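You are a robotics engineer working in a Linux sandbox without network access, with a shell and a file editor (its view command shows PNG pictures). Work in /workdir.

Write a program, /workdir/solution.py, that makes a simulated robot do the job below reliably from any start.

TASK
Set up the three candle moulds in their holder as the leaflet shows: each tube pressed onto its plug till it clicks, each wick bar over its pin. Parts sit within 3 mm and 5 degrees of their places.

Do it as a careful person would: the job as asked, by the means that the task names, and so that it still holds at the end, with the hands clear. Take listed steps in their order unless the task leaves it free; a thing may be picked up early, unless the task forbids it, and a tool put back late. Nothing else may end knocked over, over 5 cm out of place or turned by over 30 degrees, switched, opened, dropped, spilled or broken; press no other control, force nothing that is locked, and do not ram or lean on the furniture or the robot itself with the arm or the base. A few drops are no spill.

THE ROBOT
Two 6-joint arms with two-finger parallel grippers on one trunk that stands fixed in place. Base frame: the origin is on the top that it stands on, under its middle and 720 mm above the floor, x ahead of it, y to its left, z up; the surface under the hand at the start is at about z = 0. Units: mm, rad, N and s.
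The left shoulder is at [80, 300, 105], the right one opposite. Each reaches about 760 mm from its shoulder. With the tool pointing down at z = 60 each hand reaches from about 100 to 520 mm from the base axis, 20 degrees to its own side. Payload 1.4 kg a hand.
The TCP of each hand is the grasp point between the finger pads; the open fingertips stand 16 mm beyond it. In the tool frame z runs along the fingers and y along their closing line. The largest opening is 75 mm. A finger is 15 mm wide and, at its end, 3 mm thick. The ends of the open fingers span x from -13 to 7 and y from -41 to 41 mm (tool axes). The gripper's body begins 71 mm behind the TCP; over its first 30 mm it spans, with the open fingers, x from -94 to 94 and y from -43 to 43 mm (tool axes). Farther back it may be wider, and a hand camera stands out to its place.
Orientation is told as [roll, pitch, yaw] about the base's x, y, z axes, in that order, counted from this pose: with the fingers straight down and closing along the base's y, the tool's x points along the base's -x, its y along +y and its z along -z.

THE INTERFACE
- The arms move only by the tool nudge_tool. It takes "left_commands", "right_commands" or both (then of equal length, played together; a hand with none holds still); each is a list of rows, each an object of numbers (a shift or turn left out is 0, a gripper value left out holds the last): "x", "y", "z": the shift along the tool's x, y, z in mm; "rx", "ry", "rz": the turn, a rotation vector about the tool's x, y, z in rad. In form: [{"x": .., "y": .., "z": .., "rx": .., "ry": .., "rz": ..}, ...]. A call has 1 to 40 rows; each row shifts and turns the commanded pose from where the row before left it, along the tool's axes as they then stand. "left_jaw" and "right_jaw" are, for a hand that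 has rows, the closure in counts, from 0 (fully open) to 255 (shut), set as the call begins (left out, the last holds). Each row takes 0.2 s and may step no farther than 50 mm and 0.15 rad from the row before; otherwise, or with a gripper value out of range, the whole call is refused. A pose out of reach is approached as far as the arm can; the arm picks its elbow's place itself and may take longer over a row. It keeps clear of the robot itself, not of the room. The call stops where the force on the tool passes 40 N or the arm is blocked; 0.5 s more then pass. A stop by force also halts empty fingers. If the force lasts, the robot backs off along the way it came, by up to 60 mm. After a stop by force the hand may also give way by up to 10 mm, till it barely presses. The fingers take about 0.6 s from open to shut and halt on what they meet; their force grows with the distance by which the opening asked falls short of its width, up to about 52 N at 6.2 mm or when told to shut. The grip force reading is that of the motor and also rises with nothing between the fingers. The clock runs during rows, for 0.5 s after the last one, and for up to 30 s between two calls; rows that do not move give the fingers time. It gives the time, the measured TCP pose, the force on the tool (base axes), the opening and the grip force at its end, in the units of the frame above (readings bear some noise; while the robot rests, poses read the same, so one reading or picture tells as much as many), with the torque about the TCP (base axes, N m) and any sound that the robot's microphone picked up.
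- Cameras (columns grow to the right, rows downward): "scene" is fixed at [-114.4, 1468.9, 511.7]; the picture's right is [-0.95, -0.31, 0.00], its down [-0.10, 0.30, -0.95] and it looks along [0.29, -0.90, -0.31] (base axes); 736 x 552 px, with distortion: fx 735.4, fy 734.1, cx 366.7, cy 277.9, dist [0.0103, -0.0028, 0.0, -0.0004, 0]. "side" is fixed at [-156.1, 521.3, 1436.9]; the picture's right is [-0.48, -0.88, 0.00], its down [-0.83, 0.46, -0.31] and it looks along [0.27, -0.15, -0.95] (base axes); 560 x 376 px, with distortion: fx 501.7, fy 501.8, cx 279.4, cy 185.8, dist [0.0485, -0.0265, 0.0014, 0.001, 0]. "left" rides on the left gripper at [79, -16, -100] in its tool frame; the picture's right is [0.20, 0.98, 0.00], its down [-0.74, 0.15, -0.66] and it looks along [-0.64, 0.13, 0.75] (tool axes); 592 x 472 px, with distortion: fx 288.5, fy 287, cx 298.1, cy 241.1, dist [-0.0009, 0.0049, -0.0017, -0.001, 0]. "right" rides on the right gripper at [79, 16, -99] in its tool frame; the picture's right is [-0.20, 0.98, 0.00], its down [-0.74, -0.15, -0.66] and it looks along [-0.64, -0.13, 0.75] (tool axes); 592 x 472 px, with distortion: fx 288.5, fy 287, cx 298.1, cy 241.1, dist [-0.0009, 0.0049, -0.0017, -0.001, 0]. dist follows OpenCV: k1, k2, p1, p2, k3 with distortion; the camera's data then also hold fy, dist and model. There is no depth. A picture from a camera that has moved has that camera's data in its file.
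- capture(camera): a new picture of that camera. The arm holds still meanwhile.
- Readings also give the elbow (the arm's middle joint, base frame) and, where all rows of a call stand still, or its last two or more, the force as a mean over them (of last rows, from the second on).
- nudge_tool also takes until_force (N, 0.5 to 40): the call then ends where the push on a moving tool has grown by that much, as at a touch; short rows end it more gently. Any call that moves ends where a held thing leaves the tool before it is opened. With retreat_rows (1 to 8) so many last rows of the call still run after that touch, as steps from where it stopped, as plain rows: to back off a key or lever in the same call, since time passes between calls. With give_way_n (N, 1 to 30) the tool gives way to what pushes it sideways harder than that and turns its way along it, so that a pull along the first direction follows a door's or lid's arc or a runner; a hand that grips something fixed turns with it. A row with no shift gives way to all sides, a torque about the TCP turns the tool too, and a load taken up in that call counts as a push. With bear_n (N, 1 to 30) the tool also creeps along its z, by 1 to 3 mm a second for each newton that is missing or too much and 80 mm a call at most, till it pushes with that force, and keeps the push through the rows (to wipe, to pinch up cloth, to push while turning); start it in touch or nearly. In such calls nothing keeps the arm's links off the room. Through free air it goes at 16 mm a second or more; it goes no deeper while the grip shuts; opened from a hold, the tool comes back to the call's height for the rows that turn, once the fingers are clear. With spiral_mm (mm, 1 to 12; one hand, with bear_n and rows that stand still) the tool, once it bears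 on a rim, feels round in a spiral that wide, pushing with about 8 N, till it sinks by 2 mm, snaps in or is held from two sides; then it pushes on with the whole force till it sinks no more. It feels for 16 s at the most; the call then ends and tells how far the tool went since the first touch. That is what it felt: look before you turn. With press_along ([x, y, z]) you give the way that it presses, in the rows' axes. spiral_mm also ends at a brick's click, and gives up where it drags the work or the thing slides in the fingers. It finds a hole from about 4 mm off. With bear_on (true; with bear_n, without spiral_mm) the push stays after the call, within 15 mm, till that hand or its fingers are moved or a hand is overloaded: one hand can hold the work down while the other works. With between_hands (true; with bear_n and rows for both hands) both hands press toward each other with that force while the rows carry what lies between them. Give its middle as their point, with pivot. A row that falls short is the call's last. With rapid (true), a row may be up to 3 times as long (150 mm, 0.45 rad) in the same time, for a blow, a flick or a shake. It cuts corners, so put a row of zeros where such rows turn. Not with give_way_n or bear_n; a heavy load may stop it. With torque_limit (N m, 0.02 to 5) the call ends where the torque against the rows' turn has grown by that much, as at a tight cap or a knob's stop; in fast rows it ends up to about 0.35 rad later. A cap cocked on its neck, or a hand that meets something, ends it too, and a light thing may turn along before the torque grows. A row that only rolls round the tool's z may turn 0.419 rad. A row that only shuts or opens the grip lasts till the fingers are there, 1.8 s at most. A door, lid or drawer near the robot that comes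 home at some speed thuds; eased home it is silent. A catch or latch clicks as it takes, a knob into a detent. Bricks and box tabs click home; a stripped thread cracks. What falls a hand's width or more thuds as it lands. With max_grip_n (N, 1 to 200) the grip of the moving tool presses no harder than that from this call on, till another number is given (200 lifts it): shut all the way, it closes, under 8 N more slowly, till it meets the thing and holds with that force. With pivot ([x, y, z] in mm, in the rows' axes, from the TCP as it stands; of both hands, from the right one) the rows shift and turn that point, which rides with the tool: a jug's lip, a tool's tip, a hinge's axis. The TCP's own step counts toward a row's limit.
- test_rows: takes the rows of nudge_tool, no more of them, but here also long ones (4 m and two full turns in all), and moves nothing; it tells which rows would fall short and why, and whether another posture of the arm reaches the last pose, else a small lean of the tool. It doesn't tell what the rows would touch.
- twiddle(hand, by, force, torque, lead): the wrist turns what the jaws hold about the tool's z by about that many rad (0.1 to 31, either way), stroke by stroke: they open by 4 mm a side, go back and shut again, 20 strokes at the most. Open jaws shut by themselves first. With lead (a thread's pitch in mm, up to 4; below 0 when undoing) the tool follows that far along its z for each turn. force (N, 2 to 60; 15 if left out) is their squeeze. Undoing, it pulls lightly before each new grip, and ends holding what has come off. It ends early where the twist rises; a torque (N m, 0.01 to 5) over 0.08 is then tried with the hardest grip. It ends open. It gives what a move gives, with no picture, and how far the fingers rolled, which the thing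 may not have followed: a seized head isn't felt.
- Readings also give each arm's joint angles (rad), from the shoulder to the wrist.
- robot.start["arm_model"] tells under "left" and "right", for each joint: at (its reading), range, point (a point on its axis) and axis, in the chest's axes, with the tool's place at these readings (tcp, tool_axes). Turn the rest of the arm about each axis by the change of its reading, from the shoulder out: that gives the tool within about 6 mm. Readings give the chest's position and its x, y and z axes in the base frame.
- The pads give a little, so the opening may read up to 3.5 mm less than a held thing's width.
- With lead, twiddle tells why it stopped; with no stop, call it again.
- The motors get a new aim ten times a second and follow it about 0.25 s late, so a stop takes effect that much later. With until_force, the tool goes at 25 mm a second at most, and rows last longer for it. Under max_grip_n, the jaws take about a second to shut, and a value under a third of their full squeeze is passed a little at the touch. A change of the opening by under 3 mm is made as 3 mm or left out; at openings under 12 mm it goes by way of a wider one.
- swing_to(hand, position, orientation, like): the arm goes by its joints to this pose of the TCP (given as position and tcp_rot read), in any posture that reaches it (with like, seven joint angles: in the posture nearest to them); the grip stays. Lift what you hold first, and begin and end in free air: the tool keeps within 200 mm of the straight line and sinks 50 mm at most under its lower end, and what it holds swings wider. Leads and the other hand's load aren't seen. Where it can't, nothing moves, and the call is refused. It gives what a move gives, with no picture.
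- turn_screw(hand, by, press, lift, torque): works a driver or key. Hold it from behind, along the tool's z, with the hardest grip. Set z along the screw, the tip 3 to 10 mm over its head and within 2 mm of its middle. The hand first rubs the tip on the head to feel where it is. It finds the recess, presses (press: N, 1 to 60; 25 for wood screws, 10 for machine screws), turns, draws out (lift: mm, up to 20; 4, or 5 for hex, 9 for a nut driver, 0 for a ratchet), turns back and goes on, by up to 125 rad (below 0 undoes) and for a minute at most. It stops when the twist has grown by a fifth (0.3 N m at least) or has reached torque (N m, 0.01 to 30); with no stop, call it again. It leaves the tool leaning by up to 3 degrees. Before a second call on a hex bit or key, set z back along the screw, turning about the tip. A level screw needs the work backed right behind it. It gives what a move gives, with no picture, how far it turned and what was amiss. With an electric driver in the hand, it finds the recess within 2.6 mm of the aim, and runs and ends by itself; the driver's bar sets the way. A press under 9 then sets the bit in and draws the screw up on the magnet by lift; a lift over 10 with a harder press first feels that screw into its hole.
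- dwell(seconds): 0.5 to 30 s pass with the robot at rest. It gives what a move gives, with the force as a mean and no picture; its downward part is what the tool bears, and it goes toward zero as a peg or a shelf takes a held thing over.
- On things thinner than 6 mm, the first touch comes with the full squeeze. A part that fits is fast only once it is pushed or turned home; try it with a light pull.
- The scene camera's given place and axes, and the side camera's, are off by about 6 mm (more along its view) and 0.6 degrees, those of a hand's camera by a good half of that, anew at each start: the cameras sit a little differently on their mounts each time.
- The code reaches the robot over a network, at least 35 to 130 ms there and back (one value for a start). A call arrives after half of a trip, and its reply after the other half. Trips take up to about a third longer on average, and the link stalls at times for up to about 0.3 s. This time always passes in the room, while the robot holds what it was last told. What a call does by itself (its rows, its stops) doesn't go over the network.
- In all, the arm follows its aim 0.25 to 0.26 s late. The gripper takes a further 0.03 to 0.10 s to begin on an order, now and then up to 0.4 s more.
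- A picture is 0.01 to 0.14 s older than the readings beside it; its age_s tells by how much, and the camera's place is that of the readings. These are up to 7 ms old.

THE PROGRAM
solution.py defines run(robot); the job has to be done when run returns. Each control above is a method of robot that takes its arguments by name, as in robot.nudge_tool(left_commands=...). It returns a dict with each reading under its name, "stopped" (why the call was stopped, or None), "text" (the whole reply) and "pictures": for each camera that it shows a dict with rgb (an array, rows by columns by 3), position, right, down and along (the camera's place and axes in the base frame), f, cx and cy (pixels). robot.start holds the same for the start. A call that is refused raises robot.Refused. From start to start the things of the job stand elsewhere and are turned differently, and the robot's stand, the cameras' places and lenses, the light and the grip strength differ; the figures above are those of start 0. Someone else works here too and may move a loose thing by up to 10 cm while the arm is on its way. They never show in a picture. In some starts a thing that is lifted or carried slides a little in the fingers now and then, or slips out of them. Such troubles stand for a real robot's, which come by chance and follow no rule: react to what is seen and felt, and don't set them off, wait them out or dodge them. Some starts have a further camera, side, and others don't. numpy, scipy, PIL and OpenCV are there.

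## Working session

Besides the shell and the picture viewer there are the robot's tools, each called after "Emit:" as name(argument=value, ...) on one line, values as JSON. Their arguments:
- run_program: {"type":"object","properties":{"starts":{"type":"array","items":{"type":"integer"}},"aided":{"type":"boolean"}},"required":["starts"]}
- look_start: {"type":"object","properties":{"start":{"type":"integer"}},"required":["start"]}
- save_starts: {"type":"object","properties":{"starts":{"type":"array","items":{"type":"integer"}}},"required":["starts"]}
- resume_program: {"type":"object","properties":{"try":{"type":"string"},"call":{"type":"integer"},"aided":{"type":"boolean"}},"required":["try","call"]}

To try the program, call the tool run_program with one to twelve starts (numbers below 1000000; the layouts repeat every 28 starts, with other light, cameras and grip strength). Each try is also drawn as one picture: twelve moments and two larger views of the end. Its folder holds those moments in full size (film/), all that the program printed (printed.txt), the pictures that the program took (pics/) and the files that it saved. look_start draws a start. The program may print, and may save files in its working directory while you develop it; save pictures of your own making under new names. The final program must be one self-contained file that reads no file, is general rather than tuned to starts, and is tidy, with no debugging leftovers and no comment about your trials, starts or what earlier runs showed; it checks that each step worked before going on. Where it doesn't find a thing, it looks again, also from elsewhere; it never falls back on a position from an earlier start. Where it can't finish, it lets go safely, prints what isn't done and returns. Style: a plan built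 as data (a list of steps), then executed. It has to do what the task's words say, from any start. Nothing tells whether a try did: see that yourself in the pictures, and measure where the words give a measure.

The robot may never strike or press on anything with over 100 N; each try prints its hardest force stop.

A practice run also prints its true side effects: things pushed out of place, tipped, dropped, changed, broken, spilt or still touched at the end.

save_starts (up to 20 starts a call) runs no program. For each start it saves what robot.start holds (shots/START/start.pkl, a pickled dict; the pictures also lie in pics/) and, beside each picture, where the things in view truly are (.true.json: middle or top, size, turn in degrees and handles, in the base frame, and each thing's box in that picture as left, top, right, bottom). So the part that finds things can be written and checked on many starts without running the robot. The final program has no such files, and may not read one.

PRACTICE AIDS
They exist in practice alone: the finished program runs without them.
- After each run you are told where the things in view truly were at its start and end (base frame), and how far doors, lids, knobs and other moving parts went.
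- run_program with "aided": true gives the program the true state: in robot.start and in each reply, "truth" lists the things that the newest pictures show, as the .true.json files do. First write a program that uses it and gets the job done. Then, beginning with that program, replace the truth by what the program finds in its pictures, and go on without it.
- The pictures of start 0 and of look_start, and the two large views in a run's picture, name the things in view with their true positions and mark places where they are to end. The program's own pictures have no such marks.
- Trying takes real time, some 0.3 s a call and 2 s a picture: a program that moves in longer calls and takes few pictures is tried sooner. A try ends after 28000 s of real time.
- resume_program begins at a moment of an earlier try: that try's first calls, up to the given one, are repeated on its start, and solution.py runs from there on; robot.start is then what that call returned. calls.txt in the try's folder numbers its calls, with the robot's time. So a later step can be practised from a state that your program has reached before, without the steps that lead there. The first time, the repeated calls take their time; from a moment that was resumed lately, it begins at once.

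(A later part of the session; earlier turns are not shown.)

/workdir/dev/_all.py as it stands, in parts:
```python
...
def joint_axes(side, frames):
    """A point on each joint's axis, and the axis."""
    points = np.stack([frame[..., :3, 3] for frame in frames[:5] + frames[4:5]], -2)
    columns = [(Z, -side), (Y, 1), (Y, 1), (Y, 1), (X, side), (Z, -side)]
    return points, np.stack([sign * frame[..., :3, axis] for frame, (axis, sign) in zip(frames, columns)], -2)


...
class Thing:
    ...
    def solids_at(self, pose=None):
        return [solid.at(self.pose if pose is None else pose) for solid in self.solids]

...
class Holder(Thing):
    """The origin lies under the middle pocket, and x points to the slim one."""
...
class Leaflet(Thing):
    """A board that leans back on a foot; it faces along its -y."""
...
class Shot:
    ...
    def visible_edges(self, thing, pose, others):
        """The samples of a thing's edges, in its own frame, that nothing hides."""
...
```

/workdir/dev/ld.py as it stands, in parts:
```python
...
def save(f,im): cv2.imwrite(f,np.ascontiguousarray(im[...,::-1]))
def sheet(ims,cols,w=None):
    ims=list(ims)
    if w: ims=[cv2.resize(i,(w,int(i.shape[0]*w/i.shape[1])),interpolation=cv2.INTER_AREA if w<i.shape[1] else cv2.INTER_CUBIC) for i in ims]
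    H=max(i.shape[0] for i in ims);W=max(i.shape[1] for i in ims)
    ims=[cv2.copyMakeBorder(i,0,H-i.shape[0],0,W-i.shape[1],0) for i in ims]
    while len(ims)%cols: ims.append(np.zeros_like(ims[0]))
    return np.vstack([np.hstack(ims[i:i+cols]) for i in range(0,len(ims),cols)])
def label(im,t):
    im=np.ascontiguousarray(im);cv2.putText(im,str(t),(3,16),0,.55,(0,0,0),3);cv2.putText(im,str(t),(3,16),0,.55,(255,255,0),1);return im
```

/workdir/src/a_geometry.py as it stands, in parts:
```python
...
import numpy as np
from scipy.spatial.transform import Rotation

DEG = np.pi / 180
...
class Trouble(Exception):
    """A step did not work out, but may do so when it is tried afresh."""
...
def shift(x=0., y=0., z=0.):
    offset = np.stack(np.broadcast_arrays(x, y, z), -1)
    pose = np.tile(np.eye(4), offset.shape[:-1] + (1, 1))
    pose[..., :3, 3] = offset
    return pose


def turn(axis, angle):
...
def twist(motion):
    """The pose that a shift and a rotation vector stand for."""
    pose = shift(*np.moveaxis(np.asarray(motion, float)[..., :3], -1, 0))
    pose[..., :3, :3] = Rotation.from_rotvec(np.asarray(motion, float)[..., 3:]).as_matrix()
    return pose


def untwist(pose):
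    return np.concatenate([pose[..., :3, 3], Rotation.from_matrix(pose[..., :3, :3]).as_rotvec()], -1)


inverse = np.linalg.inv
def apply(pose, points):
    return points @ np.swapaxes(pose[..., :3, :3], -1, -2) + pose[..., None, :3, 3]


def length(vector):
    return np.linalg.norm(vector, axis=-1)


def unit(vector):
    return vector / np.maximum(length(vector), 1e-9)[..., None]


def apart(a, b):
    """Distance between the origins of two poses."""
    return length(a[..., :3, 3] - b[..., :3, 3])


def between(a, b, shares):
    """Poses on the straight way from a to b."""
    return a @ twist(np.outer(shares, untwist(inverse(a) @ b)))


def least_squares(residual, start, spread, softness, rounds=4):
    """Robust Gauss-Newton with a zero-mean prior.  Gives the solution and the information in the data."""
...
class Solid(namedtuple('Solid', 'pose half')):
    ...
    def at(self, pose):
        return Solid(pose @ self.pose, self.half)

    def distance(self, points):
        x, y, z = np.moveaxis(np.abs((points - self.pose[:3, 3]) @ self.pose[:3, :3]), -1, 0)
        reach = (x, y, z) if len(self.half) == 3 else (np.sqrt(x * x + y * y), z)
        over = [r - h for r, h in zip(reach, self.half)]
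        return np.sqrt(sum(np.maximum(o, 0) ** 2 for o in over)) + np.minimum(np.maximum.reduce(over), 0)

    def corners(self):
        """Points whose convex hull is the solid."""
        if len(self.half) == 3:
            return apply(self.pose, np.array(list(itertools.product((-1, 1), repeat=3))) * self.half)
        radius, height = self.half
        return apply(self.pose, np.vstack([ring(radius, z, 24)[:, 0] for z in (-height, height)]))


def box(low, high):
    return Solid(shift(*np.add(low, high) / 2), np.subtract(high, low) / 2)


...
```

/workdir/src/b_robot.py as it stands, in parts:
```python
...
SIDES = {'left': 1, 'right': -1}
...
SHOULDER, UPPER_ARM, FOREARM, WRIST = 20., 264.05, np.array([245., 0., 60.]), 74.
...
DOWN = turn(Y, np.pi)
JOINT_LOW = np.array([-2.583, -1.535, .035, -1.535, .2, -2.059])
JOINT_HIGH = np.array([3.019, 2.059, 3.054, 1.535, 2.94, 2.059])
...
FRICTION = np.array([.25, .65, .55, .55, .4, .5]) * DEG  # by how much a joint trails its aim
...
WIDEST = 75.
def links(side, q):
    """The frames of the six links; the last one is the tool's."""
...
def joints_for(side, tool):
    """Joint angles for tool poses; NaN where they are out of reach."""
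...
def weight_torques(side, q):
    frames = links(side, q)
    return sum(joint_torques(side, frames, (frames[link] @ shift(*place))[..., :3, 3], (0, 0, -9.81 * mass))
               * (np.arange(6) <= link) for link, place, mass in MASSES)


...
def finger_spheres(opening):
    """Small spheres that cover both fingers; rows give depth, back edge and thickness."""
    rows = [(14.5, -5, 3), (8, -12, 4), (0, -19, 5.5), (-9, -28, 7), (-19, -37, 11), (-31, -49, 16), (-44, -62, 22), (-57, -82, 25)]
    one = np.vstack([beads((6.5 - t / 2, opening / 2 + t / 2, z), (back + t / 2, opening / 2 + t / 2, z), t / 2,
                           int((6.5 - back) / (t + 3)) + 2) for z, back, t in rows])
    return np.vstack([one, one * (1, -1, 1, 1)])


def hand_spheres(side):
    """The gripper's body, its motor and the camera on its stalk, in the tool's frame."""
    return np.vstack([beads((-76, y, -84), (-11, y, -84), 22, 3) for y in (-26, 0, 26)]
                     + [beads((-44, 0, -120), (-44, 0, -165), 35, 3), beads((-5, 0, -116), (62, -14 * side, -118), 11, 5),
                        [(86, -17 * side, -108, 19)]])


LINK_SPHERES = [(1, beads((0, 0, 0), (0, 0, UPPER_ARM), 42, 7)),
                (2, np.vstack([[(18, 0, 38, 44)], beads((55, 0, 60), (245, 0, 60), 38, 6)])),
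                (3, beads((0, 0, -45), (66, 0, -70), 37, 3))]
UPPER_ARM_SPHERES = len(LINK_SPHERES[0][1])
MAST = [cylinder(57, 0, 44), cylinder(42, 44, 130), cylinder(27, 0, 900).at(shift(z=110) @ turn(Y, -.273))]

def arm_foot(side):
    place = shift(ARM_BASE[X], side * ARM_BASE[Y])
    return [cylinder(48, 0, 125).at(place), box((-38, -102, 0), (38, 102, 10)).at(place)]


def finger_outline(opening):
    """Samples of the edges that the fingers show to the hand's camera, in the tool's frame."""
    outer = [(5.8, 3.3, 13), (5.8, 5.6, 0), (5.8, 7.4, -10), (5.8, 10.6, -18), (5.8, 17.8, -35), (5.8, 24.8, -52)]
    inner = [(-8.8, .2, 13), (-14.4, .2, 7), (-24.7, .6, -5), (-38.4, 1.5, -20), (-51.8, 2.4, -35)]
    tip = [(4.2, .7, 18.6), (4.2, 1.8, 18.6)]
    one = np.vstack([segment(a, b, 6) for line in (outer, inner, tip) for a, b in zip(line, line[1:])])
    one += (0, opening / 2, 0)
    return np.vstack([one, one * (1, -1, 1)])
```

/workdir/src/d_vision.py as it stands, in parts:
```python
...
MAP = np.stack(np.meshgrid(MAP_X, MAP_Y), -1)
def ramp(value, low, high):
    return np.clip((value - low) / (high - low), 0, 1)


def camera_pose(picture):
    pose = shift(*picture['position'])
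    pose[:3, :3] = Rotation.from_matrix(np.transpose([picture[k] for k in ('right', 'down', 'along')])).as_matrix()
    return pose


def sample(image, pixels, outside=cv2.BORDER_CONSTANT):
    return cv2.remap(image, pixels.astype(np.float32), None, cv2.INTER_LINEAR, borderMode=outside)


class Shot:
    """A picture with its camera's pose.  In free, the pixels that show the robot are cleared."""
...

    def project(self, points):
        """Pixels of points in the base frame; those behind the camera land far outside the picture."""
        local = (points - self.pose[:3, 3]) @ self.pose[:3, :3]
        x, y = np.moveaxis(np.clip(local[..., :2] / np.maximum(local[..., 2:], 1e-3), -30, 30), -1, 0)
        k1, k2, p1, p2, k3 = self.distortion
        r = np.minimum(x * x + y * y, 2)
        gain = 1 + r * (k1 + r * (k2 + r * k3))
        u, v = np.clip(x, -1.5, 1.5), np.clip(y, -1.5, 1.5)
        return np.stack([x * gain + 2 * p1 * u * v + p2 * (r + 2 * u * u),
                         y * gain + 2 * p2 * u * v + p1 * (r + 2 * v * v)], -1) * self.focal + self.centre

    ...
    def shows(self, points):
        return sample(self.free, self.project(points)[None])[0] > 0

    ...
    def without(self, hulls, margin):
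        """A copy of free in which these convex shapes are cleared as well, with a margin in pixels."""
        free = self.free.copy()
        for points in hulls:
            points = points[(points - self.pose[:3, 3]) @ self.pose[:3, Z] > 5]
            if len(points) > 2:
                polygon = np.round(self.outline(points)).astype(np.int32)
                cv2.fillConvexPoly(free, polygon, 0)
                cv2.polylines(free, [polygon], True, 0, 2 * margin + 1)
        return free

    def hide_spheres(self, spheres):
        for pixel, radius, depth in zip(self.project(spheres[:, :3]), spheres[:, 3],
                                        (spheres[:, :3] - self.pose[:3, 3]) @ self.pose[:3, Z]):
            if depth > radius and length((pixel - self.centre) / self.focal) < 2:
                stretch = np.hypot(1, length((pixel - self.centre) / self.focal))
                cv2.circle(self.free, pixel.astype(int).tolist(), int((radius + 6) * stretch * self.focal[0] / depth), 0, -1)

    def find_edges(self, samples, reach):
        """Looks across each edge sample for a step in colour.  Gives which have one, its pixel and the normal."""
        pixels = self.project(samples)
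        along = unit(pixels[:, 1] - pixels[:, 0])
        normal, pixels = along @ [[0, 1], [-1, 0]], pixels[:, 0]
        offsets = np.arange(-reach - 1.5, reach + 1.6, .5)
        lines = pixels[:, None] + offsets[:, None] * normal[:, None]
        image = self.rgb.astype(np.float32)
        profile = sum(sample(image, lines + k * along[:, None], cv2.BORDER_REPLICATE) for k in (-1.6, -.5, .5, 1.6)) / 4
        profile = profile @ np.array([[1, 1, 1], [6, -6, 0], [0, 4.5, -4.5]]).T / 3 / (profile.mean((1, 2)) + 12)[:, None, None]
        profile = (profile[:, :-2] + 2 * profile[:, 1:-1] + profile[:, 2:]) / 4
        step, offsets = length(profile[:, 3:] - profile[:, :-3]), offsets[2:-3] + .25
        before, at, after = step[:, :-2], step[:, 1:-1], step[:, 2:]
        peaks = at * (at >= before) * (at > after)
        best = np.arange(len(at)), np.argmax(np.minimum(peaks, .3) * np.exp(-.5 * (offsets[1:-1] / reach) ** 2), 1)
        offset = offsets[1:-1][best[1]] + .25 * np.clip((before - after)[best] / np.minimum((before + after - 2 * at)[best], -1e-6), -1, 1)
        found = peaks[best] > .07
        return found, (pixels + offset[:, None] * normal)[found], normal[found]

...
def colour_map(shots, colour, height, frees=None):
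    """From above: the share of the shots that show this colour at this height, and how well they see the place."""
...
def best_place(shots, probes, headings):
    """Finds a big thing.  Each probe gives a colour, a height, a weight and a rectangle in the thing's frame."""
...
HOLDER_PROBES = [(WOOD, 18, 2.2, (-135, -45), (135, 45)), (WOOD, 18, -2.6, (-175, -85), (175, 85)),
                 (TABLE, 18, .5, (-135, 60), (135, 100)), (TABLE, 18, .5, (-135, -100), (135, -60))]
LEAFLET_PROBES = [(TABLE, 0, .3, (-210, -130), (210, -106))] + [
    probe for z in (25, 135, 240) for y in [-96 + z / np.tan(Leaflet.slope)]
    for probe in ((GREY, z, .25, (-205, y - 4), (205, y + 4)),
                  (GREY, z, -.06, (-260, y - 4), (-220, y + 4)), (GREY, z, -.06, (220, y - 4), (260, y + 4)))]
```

```bash
cd /workdir; python3 - <<'E'
s=open('src/d_vision.py').read()
a=s.index("    def hide_spheres");b=s.index("    def find_edges")
s=s[:a]+s[b:]
open('src/d_vision.py','w').write(s)
s=open('src/b_robot.py').read()
s=s.replace("MAST = [","""LINK_BOXES = [(1, box((-38, -42, -35), (38, 42, UPPER_ARM + 40))), (2, box((-30, -40, 20), (280, 40, 98))),
              (3, box((-35, -36, -110), (102, 36, 0))), (5, box((-98, -64, -200), (10, 64, 16))),
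              (5, box((0, -34, -130), (104, 34, -90)))]
MAST = [""")
s=s.replace("def finger_outline",'''def gripper_hulls(opening):
    """Convex shapes, in the tool's frame, that cover what the gripper hides from its own camera."""
    cuts = [[(x, opening / 2 + y, z) for x in (6.3, back) for y in (0, thickness)]
            for z, back, thickness in [(16, -7, 3), (-10, -29, 7.4), (-54, -72, 26), (-69, -90, 26)]]
    fingers = [np.array(a + b) * (1, sign, 1) for a, b in zip(cuts, cuts[1:]) for sign in (-1, 1)]
    return fingers + [box((-94, -46, -112), (9, 46, -60)).corners()]


def camera_mount(side):
    """Where the hand's camera is meant to sit in the tool's frame."""
    right, along = np.array([.2032 * side, .9791, 0]), np.array([-.6429, .1335 * side, .7542])
    mount = shift(79., -16.4 * side, -99.3)
    mount[:3, :3] = Rotation.from_matrix(np.transpose([right, np.cross(along, right), along])).as_matrix()
    return mount


def finger_outline''')
open('src/b_robot.py','w').write(s)
s=open('src/a_geometry.py').read()
s=s.replace("from scipy.spatial.transform","from scipy.sparse.csgraph import dijkstra\nfrom scipy.spatial.transform")
open('src/a_geometry.py','w').write(s)
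E
cat > src/e_arm.py <<'E'
# ---------------------------------------------------------------- moving an arm

LEVERS = np.array([450., 450., 400., 260., 220., 130.])  # about how far the hand moves for a radian of each joint
SAG = np.array([0, .1, .1, .35, .35, .35]) * DEG  # how far a joint bends for each N m
PLAY = np.array([.14, .1, .1, .2, .2, .25]) * DEG
ERROR_SPREAD = np.r_[np.array([.7, 1, 1, 2.5, 2.5, 2.5]) * DEG, SAG / 2 + 1e-6, 2.5, 2.5, 5.5, [.4 * DEG] * 3]


class Arm:
    """An arm whose true joint angles and camera mount differ from the readings by errors that are calibrated.

    errors holds six joint offsets, six corrections of SAG and the camera's twist on its mount.
    """

    def __init__(self, robot, name):
        self.robot, self.name, self.side = robot, name, SIDES[name]
        self.errors = np.zeros(18)
        self.lag = np.array([-FRICTION, FRICTION])
        self.held, self.sounds = None, []
        self.note(robot.start)
        self.aim = self.read

    def note(self, reply):
        pose = shift(*reply[f'{self.name}_position'])
        pose[:3, :3] = Rotation.from_euler('xyz', reply[f'{self.name}_tcp_rot']).as_matrix()
        self.read = joints_for(self.side, pose @ DOWN)
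        self.opening = reply[f'{self.name}_opening']
        self.force = np.array(reply[f'{self.name}_ft_force'])

    def true_joints(self, read, errors=None):
        errors = self.errors if errors is None else errors
        return read + errors[:6] + (SAG + errors[6:12]) * weight_torques(self.side, read)

    def read_joints(self, true):
        read = true - self.errors[:6]
        for _ in range(2):
            read = read + true - self.true_joints(read)
        return read

    def mount(self, errors=None):
        return camera_mount(self.side) @ twist((self.errors if errors is None else errors)[12:])

    def camera(self, read, errors=None):
        return links(self.side, self.true_joints(read, errors))[5] @ self.mount(errors)

    @property
    def joints(self):
        return self.true_joints(self.read)

    @property
    def tool(self):
        return links(self.side, self.joints)[5]

    def solids(self):
        frames = links(self.side, self.joints)
        return [solid.at(frames[link]) for link, solid in LINK_BOXES]

    def slack(self, joints):
        """How far postures stay from the joints' limits and from a stretched elbow; negative if out of reach."""
        read = joints - self.errors[:6]
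        return np.nan_to_num(np.minimum(np.minimum(read - JOINT_LOW, JOINT_HIGH - read).min(-1),
                                        (joints[..., 2] - .45) / 2), nan=-1)

    def send(self, aims, **options):
        """Leads the motors' aim through these postures, one row for each."""
        for first in range(0, len(aims), 40):
            batch = np.vstack([self.aim, aims[first:first + 40]])
            poses = links(self.side, batch)[5]
            rows = [dict(zip(('x', 'y', 'z', 'rx', 'ry', 'rz'), step)) for step in untwist(inverse(poses[:-1]) @ poses[1:]).tolist()]
            reply = self.robot.nudge_tool(**{f'{self.name}_commands': rows}, **options)
            self.note(reply)
            self.sounds.append(str(reply.get('sound', '')))
            self.aim = self.read if reply['stopped'] else batch[-1]
            if reply['stopped']:
                raise Trouble(f'the {self.name} arm was stopped: {reply["stopped"]}')

    def paced(self, postures, pace):
        """Spaces postures along a way: about pace mm a row, with an easy start and end."""
        steps = untwist(inverse(links(self.side, postures[:-1])[5]) @ links(self.side, postures[1:])[5])
        rows = np.r_[0, np.cumsum(np.maximum(length(steps[:, :3]) / pace, length(steps[:, 3:]) / min(.1, pace / 220)))]
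        gaps = np.ones(int(np.ceil(rows[-1] + 1.7)))
        gaps[[0, -1]] = .3
        gaps[[1, -2]] *= .85
        marks = np.cumsum(gaps) / gaps.sum() * rows[-1]
        return np.transpose([np.interp(marks, rows, column) for column in postures.T])

    def follow(self, legs, pace=32., learn=True):
        """Goes along ways in joint space, aiming ahead by what friction makes each joint trail."""
        targets = self.read_joints(np.vstack([self.paced(leg, pace) for leg in legs]))
        start = anchor = self.read
        lead, aims, heading = self.aim - self.read, [], np.zeros(6, int)
        for target in targets:
            moving = np.abs(target - anchor) > .03 * DEG
            heading = np.where(moving, target > anchor, heading)
            lead = np.where(moving, self.lag[heading, range(6)], lead)
            anchor = np.where(moving, target, anchor)
            aims.append(target + lead)
        self.send(np.array(aims + aims[-1:]))
        for joint in np.flatnonzero(learn & (np.abs(self.read - start) > .04 * DEG)):
            trail = (self.aim - self.read)[joint]
            if abs(trail - (2 * heading[joint] - 1) * FRICTION[joint]) < 1.2 * FRICTION[joint]:
                self.lag[heading[joint], joint] += .7 * (trail - self.lag[heading[joint], joint])

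    def go_straight(self, pose, pace=12., learn=True):
        way = joints_for(self.side, between(self.tool, pose, np.linspace(0, 1, 13)))
        if np.isnan(way).any():
            raise Trouble(f'the {self.name} arm cannot reach there')
        self.follow([way], pace, learn)

    def settle(self, pose, tolerance, point=np.eye(4)):
        """Goes to a pose nearby until a point that rides with the tool is within the tolerance."""
        for _ in range(5):
            if apart(self.tool @ point, pose @ point) < tolerance:
                break
            self.go_straight(pose, 8.)

    def set_jaws(self, opening):
        counts = int(round(255 * (1 - np.clip(opening / WIDEST, 0, 1))))
        self.send(np.tile(self.aim, (5, 1)), **{f'{self.name}_jaw': counts})


E
cat > src/f_scene.py <<'E'
# ---------------------------------------------------------------- what is where, and the ways between

class Scene:
    """The things as last seen.  Until all parts are found, the room that the tallest could fill is avoided."""

    def __init__(self, robot):
        self.robot, self.random = robot, np.random.default_rng(1)
        self.arms = [Arm(robot, name) for name in SIDES]
        self.holder, self.leaflet, self.walls = Holder(), Leaflet(), []
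        self.plugs, self.tubes, self.bars = ([kind(mould) for mould in MOULDS] for kind in (Plug, Tube, Bar))
        self.parts = self.plugs + self.tubes + self.bars

    def things(self, skip=()):
        return [thing for thing in [self.holder, self.leaflet] + self.parts
                if thing.pose is not None and thing not in skip and all(thing is not arm.held for arm in self.arms)]

    def solids(self, skip=()):
        return [solid for thing in self.things(skip) for solid in thing.solids_at()]

    def floor(self):
        """The height below which things may stand that have not been found."""
        missing = [part for part in self.parts if part.pose is None]
        return max([0.] + [np.ptp(np.vstack([solid.corners() for solid in part.solids])[:, Z]) + 8 for part in missing])

    def clearance(self, arm, joints, opening, load=None, skip=()):
        """For each posture, the least distance from the arm and its load (spheres in the tool's frame) to anything."""
        frames = links(arm.side, joints)
        groups = LINK_SPHERES + [(5, hand_spheres(arm.side)), (5, finger_spheres(opening))] + ([] if load is None else [(5, load)])
        centres = np.concatenate([apply(frames[link], spheres[:, :3]) for link, spheres in groups], 1)
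        radii = np.concatenate([spheres[:, 3] for _, spheres in groups])
        other = self.arms[self.arms[0] is arm]
        gaps = np.full(centres.shape[:2], np.inf)
        for solids, first, extra in ((self.solids(skip) + self.walls, 0, 0), (MAST + arm_foot(other.side) + other.solids(), 0, 8),
                                     (arm_foot(arm.side), UPPER_ARM_SPHERES, 4)):
            for solid in solids:
                gaps[:, first:] = np.minimum(gaps[:, first:], solid.distance(centres[:, first:]) - extra)
        gaps[:, UPPER_ARM_SPHERES:] = np.minimum(gaps[:, UPPER_ARM_SPHERES:], centres[:, UPPER_ARM_SPHERES:, Z] - self.floor())
        hand = sum(len(spheres) for _, spheres in LINK_SPHERES)
        gaps[:, hand:] = np.minimum(gaps[:, hand:], LINK_BOXES[0][1].distance(apply(inverse(frames[1]), centres[:, hand:])) - 8)
        return (gaps - radii).min(1)

    def postures(self, arm, count):
        """Random postures with the hand pointing downward or outward."""
        low, high = np.array([[-80, -45, 30, -10, 50, -112], [150, 55, 140, 70, 130, 112]]) * DEG
        joints = self.random.uniform(low, high, (count, 6))
        joints[:, 3] = np.pi - joints[:, 1] - joints[:, 2] - joints[:, 3]
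        return joints[arm.slack(joints) > 3 * DEG]

    def route(self, arm, goal, opening, load=None, margin=22.):
        """Legs in joint space from the arm's posture to the goal, on a lazily checked road map."""
        ends = np.array([arm.joints, goal])
        at_ends = self.clearance(arm, ends, opening, load) - 1.5

        def is_free(joints):
            needed = np.minimum((at_ends + .12 * length((joints[:, None] - ends) * LEVERS)).min(1), margin)
            return self.clearance(arm, joints, opening, load) > needed

        def leg(a, b):
            return np.linspace(a, b, int(length((b - a) * LEVERS) / 12) + 3)

        if is_free(leg(*ends)).all():
            return [leg(*ends)]
        for count in (150, 500):
            near = ends[self.random.integers(2, size=4 * count)] + self.random.normal(
                size=(4 * count, 6)) * self.random.uniform(20, 170, (4 * count, 1)) / LEVERS
            along = self.random.uniform(size=(2 * count, 1))
            midway = along * ends[0] + (1 - along) * ends[1] + self.random.normal(size=(2 * count, 6)) * 130 / LEVERS
            lifted = joints_for(arm.side, (shift(z=[[30], [60], [100], [150]]) @ links(arm.side, ends)[5]).reshape(-1, 4, 4))
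            nodes = np.vstack([lifted, self.random.permutation(np.vstack([near, midway, self.postures(arm, count)]))])
            nodes = nodes[arm.slack(nodes) > 2 * DEG][:3 * count]
            nodes = np.vstack([ends, nodes[is_free(nodes)][:count]])
            cost, checked = length((nodes[:, None] - nodes) * LEVERS) + 120, set()
            cost[0, 1] = cost[1, 0] = 0
            for _ in range(3 * count):
                previous = dijkstra(cost, indices=1, return_predecessors=True)[1]
                if previous[0] < 0:
                    break
                stops = [0]
                while stops[-1] != 1:
                    stops.append(previous[stops[-1]])
                for a, b in zip(stops, stops[1:]):
                    if (a, b) not in checked and not is_free(leg(nodes[a], nodes[b])).all():
                        cost[a, b] = cost[b, a] = 0
                        break
                    checked.add((a, b))
                else:
                    return [leg(nodes[a], nodes[b]) for a, b in zip(stops, stops[1:])]
        raise Trouble(f'there is no free way for the {arm.name} arm')

    def travel(self, arm, goal, margin=22.):
        load = None if arm.held is None else arm.held.spheres(arm.held.grip)
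        arm.follow(self.route(arm, goal, arm.opening, load, margin))

    def shoot(self, camera):
        """Takes a picture with a fixed camera, or with an arm's."""
        arm = camera if isinstance(camera, Arm) else None
        name = arm.name if arm else camera
        picture = self.robot.capture(camera=name)['pictures'][name]
        shot = Shot(picture, arm.camera(arm.read) if arm else camera_pose(picture))
        solids = MAST + [solid for each in self.arms
                         for solid in arm_foot(each.side) + (each.solids()[:2] if each is arm else each.solids())]
        shot.unobstructed = shot.without([solid.surface() for solid in solids], 5)
        shot.free = shot.unobstructed
        if arm:
            shot.arm, shot.read, shot.opening = arm, arm.read, arm.opening
            shot.place()
        return shot


E
python3 - <<'E'
s=open('/workdir/src/d_vision.py').read()
s=s.replace('''    def project(self, points):''','''    def place(self):
        """Sets a hand camera's pose and the gripper's shadow in its picture from the arm's calibration."""
        self.pose = self.arm.camera(self.read)
        self.tool = self.pose @ inverse(self.arm.mount())
        self.free = self.unobstructed
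        self.free = self.without([apply(self.tool, hull) for hull in gripper_hulls(self.opening)], 3)

    def project(self, points):''')
open('/workdir/src/d_vision.py','w').write(s)
s=open('/workdir/src/a_geometry.py').read()
s=s.replace('''def box(low, high):''','''    def surface(self):
        """Points all over the solid, so that some are in front of a camera that sees only a part of it."""
        corners = self.corners()
        return np.linspace(corners, corners[::-1], 7).reshape(-1, 3) if len(self.half) == 2 else apply(
            self.pose, np.array(list(itertools.product(np.linspace(-1, 1, 5), repeat=3))) * self.half)


def box(low, high):''').replace("""for z in (-height, height)]))


    def surface""","""for z in (-height, height)]))

    def surface""")
open('/workdir/src/a_geometry.py','w').write(s)
E
sed -n '/class Solid/,/^def cylinder/p' src/a_geometry.py
```

```text
class Solid(namedtuple('Solid', 'pose half')):
    """A box (three half sizes) or a cylinder about z (radius and half height)."""

    def at(self, pose):
        return Solid(pose @ self.pose, self.half)

    def distance(self, points):
        x, y, z = np.moveaxis(np.abs((points - self.pose[:3, 3]) @ self.pose[:3, :3]), -1, 0)
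        reach = (x, y, z) if len(self.half) == 3 else (np.sqrt(x * x + y * y), z)
        over = [r - h for r, h in zip(reach, self.half)]
        return np.sqrt(sum(np.maximum(o, 0) ** 2 for o in over)) + np.minimum(np.maximum.reduce(over), 0)

    def corners(self):
        """Points whose convex hull is the solid."""
        if len(self.half) == 3:
            return apply(self.pose, np.array(list(itertools.product((-1, 1), repeat=3))) * self.half)
        radius, height = self.half
        return apply(self.pose, np.vstack([ring(radius, z, 24)[:, 0] for z in (-height, height)]))

    def surface(self):
        """Points all over the solid, so that some are in front of a camera that sees only a part of it."""
        corners = self.corners()
        return np.linspace(corners, corners[::-1], 7).reshape(-1, 3) if len(self.half) == 2 else apply(
            self.pose, np.array(list(itertools.product(np.linspace(-1, 1, 5), repeat=3))) * self.half)


def box(low, high):
    return Solid(shift(*np.add(low, high) / 2), np.subtract(high, low) / 2)


def cylinder(radius, bottom, top):
```

```bash
cd /workdir; python3 - <<'E'
s=open('src/a_geometry.py').read()
a=s.index("\n    def surface");b=s.index("\n\ndef box(")
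s=s[:a]+s[b:]
open('src/a_geometry.py','w').write(s)
s=open('src/d_vision.py').read()
s=s.replace("-30, 30), -1, 0)","-100, 100), -1, 0)")
s=s.replace("""            points = points[(points - self.pose[:3, 3]) @ self.pose[:3, Z] > 5]
            if len(points) > 2:
                polygon = np.round(self.outline(points)).astype(np.int32)
""","""            depth = (points - self.pose[:3, 3]) @ self.pose[:3, Z] - 12
            ahead = depth > 0
            if ahead.any():
                share = depth[ahead, None] / (depth[ahead, None] - depth[~ahead])
                cuts = points[ahead, None] + share[..., None] * (points[~ahead] - points[ahead, None])
                polygon = np.round(self.outline(np.vstack([points[ahead], cuts.reshape(-1, 3)]))).astype(np.int32)
""")
open('src/d_vision.py','w').write(s)
s=open('src/f_scene.py').read()
s=s.replace("solid.surface()","solid.corners()")
open('src/f_scene.py','w').write(s)
E
cat > src/g_survey.py <<'E'
# ---------------------------------------------------------------- finding things, and calibrating on them

Sighting = namedtuple('Sighting', 'shot in_camera whitening')
LOOSE = [25, 25, 20, .08, .08, .08]


class Survey:
    """Finds the things.  The fingers show how each camera is mounted, and the holder how each arm is bent."""

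    def __init__(self, scene):
        self.scene, self.shots, self.sightings, self.mounts = scene, [], [], {}

    def rise(self, arm):
        """Straight up, clear of any pin between the fingers, and then back over the arm's own foot."""
        start = arm.tool
        heading = turn(Z, -arm.side * arm.read[0])
        high = shift(z=225 - start[Z, 3]) @ start
        high[:3, :3] = (heading @ turn(Y, -22 * DEG) @ inverse(heading) @ start)[:3, :3]
        arm.go_straight(high, 25.)
        arm.go_straight(self.perch(arm, arm.read[0]), 30.)

    @staticmethod
    def perch(arm, swing):
        return shift(ARM_BASE[X], arm.side * ARM_BASE[Y]) @ turn(Z, -arm.side * swing) @ shift(190, 0, 250) @ turn(Y, -22 * DEG) @ DOWN

    def look_from(self, arm, joints):
        self.scene.travel(arm, joints, 25.)
        self.shots.append(self.scene.shoot(arm))
        return self.shots[-1]

    def fit_mount(self, arm):
        """Fits the outline of the fingers to the arm's pictures."""
        shots = [shot for shot in self.shots if shot.arm is arm]
        tools = [shot.tool for shot in shots]
        outlines = [apply(tool, finger_outline(shot.opening)) for shot, tool in zip(shots, tools)]
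        brightness = [np.log(cv2.GaussianBlur(shot.rgb, (0, 0), 1).mean(2, dtype=np.float32) + 12) for shot in shots]

        def mount(motion):
            for shot, tool in zip(shots, tools):
                shot.pose = tool @ camera_mount(arm.side) @ twist(motion)

        def contrast(offset):
            mount(np.r_[offset, 0, 0, 0])
            total = 0
            for shot, outline, image in zip(shots, outlines, brightness):
                pixels = shot.project(outline)
                across = 2 * unit(pixels[:, 1] - pixels[:, 0]) @ [[0, 1], [-1, 0]]
                total += np.minimum(np.abs(np.diff(sample(image, pixels[:, 0] + [across, -across]), axis=0)), .5).sum()
            return total

        def residual(motion):
            mount(motion)
            return np.concatenate([np.sum((shot.project(outline[found, 0]) - pixels) * normal, 1)
                                   for shot, outline, (found, pixels, normal) in zip(shots, outlines, edges)]) / .6

        sideways = np.arange(-9, 9.1, 1.5)
        motion = np.r_[max(itertools.product(sideways, sideways, range(-18, 19, 4)), key=contrast), 0, 0, 0]
        for reach in (5, 3, 2):
            mount(motion)
            edges = [shot.find_edges(outline, reach) for shot, outline in zip(shots, outlines)]
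            motion, information = least_squares(residual, motion, ERROR_SPREAD[12:], reach / 2.5)
        self.mounts[arm] = motion, np.linalg.cholesky(information / len(shots) + 1e-6 * np.eye(6)).T
        arm.errors[12:] = motion
        for shot in shots:
            shot.place()

    def find_furniture(self):
        """Places the holder, the leaflet and, beyond the table's long edges, walls to keep away from."""
        scene = self.scene
        if not self.sightings:
            score, pose = best_place(self.shots, HOLDER_PROBES, np.arange(0, 180, 5) * DEG)
            scene.holder.pose = pose if score > 1 else None
        score, pose = best_place(self.shots, LEAFLET_PROBES, np.arange(0, 360, 5) * DEG)
        scene.leaflet.pose = pose if score > .6 else None
        if scene.holder.pose is not None:
            table = (colour_map(self.shots, TABLE, 0.)[0] > .6).astype(np.uint8)
            patches = cv2.connectedComponents(cv2.morphologyEx(table, cv2.MORPH_OPEN, np.ones((9, 9))))[1]
            cells = MAP[patches == 1 + np.argmax(np.bincount(patches.ravel())[1:])]
            near, far = np.percentile((cells - scene.holder.pose[:2, 3]) @ scene.holder.pose[:2, Y], [.3, 99.7])
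            scene.walls = [box((-2e3, y, -1e3), (2e3, y + 500, 2e3)).at(scene.holder.pose) for y in (near - 530, far + 30)]

    def sight_holder(self, shot):
        """Fits the holder in a hand's picture and keeps the result for the calibration."""
        scene, holder = self.scene, self.scene.holder
        pose = holder.pose
        known = sum(sighting.shot.arm is shot.arm for sighting in self.sightings)
        if shot.shows(apply(pose, holder.edges(None)[:, 0])).mean() < .5:
            return False
        for spread in (1, .4) if known < 3 else (.4,):
            wobble = scene.random.normal(size=(30, 6)) * [0, 0, 14, .05, .05, .05] * spread
            overlap, pose = shot.overlap(holder, np.r_[[pose], pose @ twist(wobble)], shot.free, 90 * spread)
        flips = [np.eye(4)] + ([] if self.sightings else [shift(-10) @ turn(Z, np.pi)])
        fit, flip = max(((shot.fit(holder, pose @ flip, LOOSE, scene.solids([holder]), reaches=(10, 7, 4, 2, 2)), flip)
                         for flip in flips), key=lambda each: each[0].count)
        if overlap < .6 or fit.support < .6 or fit.count < 110:
            return False
        holder.pose = holder.pose @ flip
        self.note_sighting(shot, fit)
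        return True

    def note_sighting(self, shot, fit):
        origins, axes = joint_axes(shot.arm.side, links(shot.arm.side, shot.read))
        play = np.c_[np.cross(axes, fit.pose[:3, 3] - origins), axes].T * PLAY
        covariance = inverse(fit.information + np.diag(np.power(LOOSE, -2.))) + play @ play.T + np.diag([.04] * 3 + [1e-7] * 3)
        self.sightings.append(Sighting(shot, inverse(shot.pose) @ fit.pose, inverse(np.linalg.cholesky(covariance))))
        self.calibrate()

    def calibrate(self):
        """Solves for both arms' errors and the holder's place, so that all sightings agree."""
        arms, holder = self.scene.arms, self.scene.holder
        before = holder.pose

        def unpack(x):
            return x[:36].reshape(2, 18), shift(x[36], x[37]) @ before @ turn(Z, x[38])

        def residual(x):
            errors, pose = unpack(x)
            rows = []
            for arm, error in zip(arms, errors):
                motion, whitening = self.mounts[arm]
                rows.append(whitening @ (error[12:] - motion))
                own = [sighting for sighting in self.sightings if sighting.shot.arm is arm]
                if own:
                    seen = arm.camera(np.array([each.shot.read for each in own]), error) @ [each.in_camera for each in own]
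                    misses = np.c_[seen[:, :3, 3] - pose[:3, 3], untwist(seen @ inverse(pose))[:, 3:]]
                    rows += [each.whitening @ miss for each, miss in zip(own, misses)]
            return np.concatenate(rows)

        x, spread = np.r_[arms[0].errors, arms[1].errors, 0, 0, 0], np.r_[ERROR_SPREAD, ERROR_SPREAD, 60, 60, .2]
        for softness in (30, 2.5):
            x = least_squares(residual, x, spread, softness, 2)[0]
        (arms[0].errors, arms[1].errors), holder.pose = unpack(x)
        self.misfit = residual(x)

    def view_cells(self, arm, joints, points):
        """For each posture, how well the hand's camera would see each of these places (0 to 1)."""
        shot = next(shot for shot in self.shots[::-1] if shot.arm is arm)
        gripper = Shot.__new__(Shot)
        gripper.__dict__.update(shot.__dict__, unobstructed=np.pad(np.ones(np.subtract(shot.free.shape, 24), np.uint8), 12))
        gripper.place()
        cameras = links(arm.side, joints)[5] @ arm.mount()
        offsets = points - cameras[:, None, :3, 3]
        seen = sample(gripper.free, shot.project(apply(shot.pose @ inverse(cameras), points)))
        return seen * ramp(length(offsets), 760, 420) * ramp(-unit(offsets)[..., Z], .35, .65)

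    def lookouts(self, arm):
        scene = self.scene
        joints = scene.postures(arm, 2500)
        joints = joints[(joints[:, 1] < 30 * DEG) & (links(arm.side, joints)[5][:, Z, 3] > 190)]
        return joints[scene.clearance(arm, joints, arm.opening) > 35]

    def study_holder(self, arm):
        """Looks at the holder from postures that differ as much as they can."""
        tried = []
        for _ in range(12):
            if sum(sighting.shot.arm is arm for sighting in self.sightings) >= 6:
                return
            joints = self.lookouts(arm)
            worth = self.view_cells(arm, joints, apply(self.scene.holder.pose, self.scene.holder.edges(None)[::8, 0])).mean(1) ** 4
            used = np.array(tried + [shot.read for shot in self.shots if shot.arm is arm])
            tried.append(joints[np.argmax(worth * length((joints[:, None] - used) * [1, 1, 1, 1, 1.2, .5]).min(1))])
            try:
                self.sight_holder(self.look_from(arm, tried[-1]))
            except Trouble as trouble:
                print(trouble)
        raise Trouble(f'the {arm.name} hand does not see the holder well enough')

    def look_further(self, arm, views):
        """Looks at those reachable parts of the table that have been seen least."""
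        cells = np.dstack([MAP, 0 * MAP[..., 0]])[::8, ::8].reshape(-1, 3)
        gaps = np.min([solid.distance(cells) for solid in self.scene.walls + self.scene.solids()], 0)
        wanted = (gaps > 10) & (length(cells - ARM_BASE * (1, arm.side, 0)) < 780)
        wanted &= colour_map(self.shots, WOOD, 0.)[0][::8, ::8].ravel() < .9
        for _ in range(views):
            seen = colour_map([shot for shot in self.shots if shot.arm], TABLE, 0.)[1][::8, ::8].ravel()[wanted]
            joints = self.lookouts(arm)
            gain = self.view_cells(arm, joints, cells[wanted]) @ np.exp(-seen / .2)
            self.look_from(arm, joints[np.argmax(gain)])

    def park(self, arm):
        joints = joints_for(arm.side, self.perch(arm, np.arange(-60, 31, 10) * DEG))
        self.scene.travel(arm, joints[np.argmax(self.scene.clearance(arm, joints, arm.opening) > 45)])

    def begin(self):
        scene = self.scene
        for arm in scene.arms:
            self.shots.append(scene.shoot(arm))
            self.rise(arm)
        self.shots += [scene.shoot(name) for name in scene.robot.start['pictures'] if name not in SIDES]
        for arm in scene.arms:
            for swing in (70, 35, 0):
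                self.look_from(arm, joints_for(arm.side, self.perch(arm, swing * DEG)))
            self.fit_mount(arm)
        self.find_furniture()
        for arm in scene.arms:
            for shot in [shot for shot in self.shots if shot.arm is arm]:
                shot.place()
                self.sight_holder(shot)
            self.study_holder(arm)
            for shot in self.shots:
                if shot.arm:
                    shot.place()
            self.find_furniture()
            self.look_further(arm, 4)
            self.park(arm)


E
cat > dev/rec.py <<'E'
# ---- development only: records every call
import pickle as _pickle, traceback as _tb, time as _time
np.set_printoptions(precision=2, suppress=True, linewidth=180)
class Recorder:
    def __init__(s, robot): s.robot, s.start, s.Refused, s.log, s.truth = robot, robot.start, robot.Refused, [('start', {}, robot.start)], robot.start.get('truth')
    def __getattr__(s, name):
        def call(**kw):
            r = getattr(s.robot, name)(**kw); s.log.append((name, kw, r))
            if r.get('truth'): s.truth = r['truth']
            if r.get('stopped'): print('   [call %d stopped: %s]' % (len(s.log) - 1, r['text'][:300]))
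            return r
        return call
def recorded(body):
    def run(robot):
        rec = Recorder(robot); t = _time.process_time()
        try: body(rec)
        except Exception: print(_tb.format_exc())
        print('calls', len(rec.log), 'cpu', round(_time.process_time() - t))
        for e in rec.log:
            for p in e[2].get('pictures', {}).values(): p['rgb'] = cv2.imencode('.png', p['rgb'])[1]
        _pickle.dump(rec.log, open('log.pkl', 'wb'))
    return run
E
cat > dev/x1.py <<'E'
def body(robot):
    scene=Scene(robot);sv=Survey(scene)
    try: sv.begin()
    finally:
        for a in scene.arms: print(a.name,'off',a.errors[:6]/DEG,'sag',a.errors[6:12]/DEG,'mount',a.errors[12:15],a.errors[15:]/DEG,'fing',sv.mounts[a][0][:3],'lag',a.lag.ravel()/DEG)
        print('holder',untwist(scene.holder.pose),'leaflet',untwist(scene.leaflet.pose),'n',len(sv.sightings),len(sv.shots),'misfit',np.sqrt(np.mean(sv.misfit**2)),abs(sv.misfit).max())
        print('walls',[(inverse(scene.holder.pose)@w.pose)[1,3] for w in scene.walls])
run=recorded(body)
E
cat > dev/mk.sh <<'E'
#!/bin/sh
cd /workdir; cat src/*.py dev/rec.py dev/$1.py > solution.py; python3 -c "import ast;ast.parse(open('solution.py').read())"
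E
chmod +x dev/mk.sh; dev/mk.sh x1
```

```text
(no output)
```

Emit:
run_program(starts=[4])

```text
start 4: the program ran to its end; ended at 97 s after 43 calls; force stops 0; side effects: none; picture: runs/007_start4/film.png
truly, at the start (base frame, mm): slim mould plug middle [522.0, 232.0, 84.0], turned -51.0 degrees; short wick bar middle [85.0, 123.0, 9.0], turned -15.0 degrees; middle mould plug middle [692.0, 373.0, 69.0], turned 131.0 degrees; middle wick bar middle [142.0, 199.0, 9.0], turned 67.0 degrees; stout mould plug middle [605.0, 326.0, 54.0], turned 175.0 degrees; long wick bar middle [267.0, 235.0, 9.0], turned -161.0 degrees; slim mould tube middle [399.0, 119.0, 18.0], turned -138.0 degrees; middle mould tube middle [292.0, -6.0, 23.0], turned 150.0 degrees; stout mould tube middle [188.0, -89.0, 27.0], turned -7.0 degrees; leaflet middle [703.0, 111.0, 133.0], turned -126.0 degrees
truly, at the end (base frame, mm): slim mould plug middle [522.0, 232.0, 84.0], turned -51.0 degrees; short wick bar middle [85.0, 123.0, 9.0], turned -15.0 degrees; middle mould plug middle [692.0, 373.0, 69.0], turned 131.0 degrees; middle wick bar middle [142.0, 199.0, 9.0], turned 67.0 degrees; stout mould plug middle [605.0, 326.0, 54.0], turned 175.0 degrees; long wick bar middle [267.0, 235.0, 9.0], turned -161.0 degrees; slim mould tube middle [399.0, 119.0, 18.0], turned -138.0 degrees; middle mould tube middle [292.0, -6.0, 23.0], turned 150.0 degrees; stout mould tube middle [188.0, -89.0, 27.0], turned -7.0 degrees
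there is no free way for the right arm
there is no free way for the right arm
there is no free way for the right arm
there is no free way for the right arm
there is no free way for the right arm
there is no free way for the right arm
there is no free way for the right arm
there is no free way for the right arm
there is no free way for the right arm
there is no free way for the right arm
left off [-0.87 -0.39 -0.33  2.47  1.91  0.57] sag [ 0.   -0.01 -0.01  0.   -0.01  0.  ] mount [-0.84 -1.64 -7.42] [-0.28  0.22 -0.17] fing [-1.19 -1.64 -7.37] lag [-0.08 -0.52 -0.54 -0.81 -0.27 -0.2   0.36  1.01  0.98  0.19  0.66  0.57]
right off [ 2.04  0.34 -1.36 -0.59  1.05 -1.07] sag [ 0.    0.04 -0.01 -0.04  0.01 -0.  ] mount [-3.23 -0.97  2.69] [ 0.06 -0.16 -0.06] fing [-3.74 -0.98  2.69] lag [-0.46 -0.18 -0.46 -0.41 -0.13 -0.52  0.34  0.11  0.38  0.51  0.23  0.5 ]
holder [365.89 196.82   0.     0.     0.     0.81] leaflet [700.   108.     0.    -0.    -0.    -2.18] n 10 20 misfit 0.9045060826979213 4.027105022925811
walls [np.float64(-725.9031576774419), np.float64(664.2846839733074)]
Traceback (most recent call last):
  File "solution.py", line 1045, in run
    try: body(rec)
         ~~~~^^^^^
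  File "solution.py", line 1054, in body
    try: sv.begin()
         ~~~~~~~~^^
  File "solution.py", line 1021, in begin
    self.study_holder(arm)
    ~~~~~~~~~~~~~~~~~^^^^^
  File "solution.py", line 988, in study_holder
    raise Trouble(f'the {arm.name} hand does not see the holder well enough')
<run_path>.Trouble: the right hand does not see the holder well enough

calls 44 cpu 135
```

```bash
cd /workdir; wc -l src/*.py solution.py; cat >> dev/ld.py <<'E'
def loadlog(run):
    log=pickle.load(open(glob.glob(f'/workdir/runs/{run}*')[0]+'/log.pkl','rb'))
    for e in log:
        for p in e[2].get('pictures',{}).values():
            if p['rgb'].ndim<3: p['rgb']=cv2.imdecode(p['rgb'],1)
    return log
class End(BaseException): pass
class Replay:
    class Refused(Exception): pass
    def __init__(s,run,stop=10**9): s.log=loadlog(run);s.start=s.log[0][2];s.i=0;s.stop=stop;s.truth=s.start.get('truth')
    def __getattr__(s,name):
        def call(**kw):
            s.i+=1
            if s.i>=min(len(s.log),s.stop): raise End()
            n,k,r=s.log[s.i]
            if n!=name or set(k)!=set(kw): print('replay diverged at',s.i,n,list(k),name,list(kw));raise End()
            return r
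        return call
def overlay(shot,items,k=2,mask=True):
    im=cv2.resize(shot.rgb,None,fx=k,fy=k,interpolation=cv2.INTER_CUBIC)
    if mask: cv2.drawContours(im,[c*k for c in cv2.findContours(shot.free,cv2.RETR_LIST,cv2.CHAIN_APPROX_NONE)[0]],-1,(0,0,255),1)
    for thing,pose,*rest in items:
        sm=shot.visible_edges(thing,pose,rest[0] if rest else ())
        for u in shot.project(apply(pose,sm[:,0])): cv2.circle(im,tuple(np.round((u+.5)*k-.5).astype(int).tolist()),1 if k>1 else 0,(0,255,255),-1)
    return im
E
cat > dev/t.py <<'E'
from ld import *
r=Replay('007');sc=Scene(r);sv=Survey(sc)
def route(arm,goal,*a):
    print(arm.name,arm.joints/DEG,goal/DEG,sc.clearance(arm,np.array([arm.joints,goal]),75))
    if arm.name=='right' and len(sv.shots)>=20: raise End()
    return Scene.route(sc,arm,goal,*a)
sc.route=route
try: sv.begin()
except End: pass
print(sc.floor())
save('pics/a.png',sheet([label(overlay(s,[(sc.holder,s.pose@g.in_camera) for g in sv.sightings if g.shot is s],1),i) for i,s in enumerate(sv.shots)],5,390))
E
python3 dev/t.py
```

```text
   127 src/a_geometry.py
   125 src/b_robot.py
   121 src/c_things.py
   219 src/d_vision.py
   121 src/e_arm.py
   109 src/f_scene.py
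   207 src/g_survey.py
  1059 solution.py
  2088 total
left [  0.34 -21.03  91.25  86.76  89.86  -0.58] [ 70.   -20.23  91.22  87.01  90.     0.  ] [55.76 55.37]
left [ 69.92 -19.59  91.71  86.82  90.36   0.6 ] [ 35.   -20.23  91.22  87.01  90.     0.  ] [54.13 55.37]
left [ 35.25 -20.87  91.81  87.24  89.72  -0.41] [ -0.   -20.23  91.22  87.01  90.     0.  ] [53.87 55.37]
right [  0.42 -20.62  91.24  87.1   90.17   0.12] [ 70.   -20.23  91.22  87.01  90.     0.  ] [55.16 55.37]
right [ 69.99 -19.44  91.66  86.89  89.69  -0.5 ] [ 35.   -20.23  91.22  87.01  90.     0.  ] [53.83 55.37]
right [ 34.76 -20.32  91.47  86.98  90.37   0.61] [  0.   -20.23  91.22  87.01  90.    -0.  ] [55.28 55.37]
left [ -0.18 -20.95  91.02  89.31  91.79   0.28] [-11.61   0.23  71.94  85.26  84.5  109.97] [25.9  85.98]
left [-11.73   0.13  71.95  85.39  84.59 110.05] [-24.11 -14.47  98.8   67.71  62.69 110.64] [86.2  61.96]
left [-24.31 -14.19  98.86  68.01  62.96 110.71] [ 47.36   1.6   77.39  82.5  122.18 -77.97] [62.55 83.93]
left [ 47.26   1.91  76.88  82.63 121.69 -77.89] [ -28.02  -16.86   98.81   62.91   53.37 -111.4 ] [83.7  55.98]
left [ -27.84  -16.28   98.28   63.03   53.51 -111.32] [ 84.96   6.4   70.82  72.94 103.54 -75.6 ] [55.92 69.1 ]
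left [ 84.98   6.1   71.07  72.79 103.42 -75.53] [118.92 -36.52  94.62  75.93  90.69 -86.11] [69.58 39.81]
left [118.25 -36.63  94.24  76.07  90.42 -86.37] [72.82 -9.71 73.87 79.01 55.48 56.19] [39.93 36.25]
left [72.66 -9.52 73.56 79.06 55.47 56.23] [ 98.98  27.43  35.93  65.05  66.62 108.47] [37.64 38.02]
left [ 97.92  26.3   36.46  65.07  66.21 108.3 ] [-40.   -20.23  91.22  87.01  90.     0.  ] [40.77 55.37]
right [  2.23 -19.03  89.92  86.63  91.44  -0.84] [ 30.34 -25.32  91.19  72.45  55.58 -51.08] [ 4.56 36.4 ]
right [ 30.34 -25.27  91.27  72.7   55.81 -51.14] [ 16.63 -36.48  90.41  72.45  73.43 -85.46] [36.22 37.58]
right [ 16.87 -37.08  90.9   71.78  73.35 -85.3 ] [ 25.57  22.99  60.54  52.95  62.13 102.81] [37.75 50.63]
175.0
```

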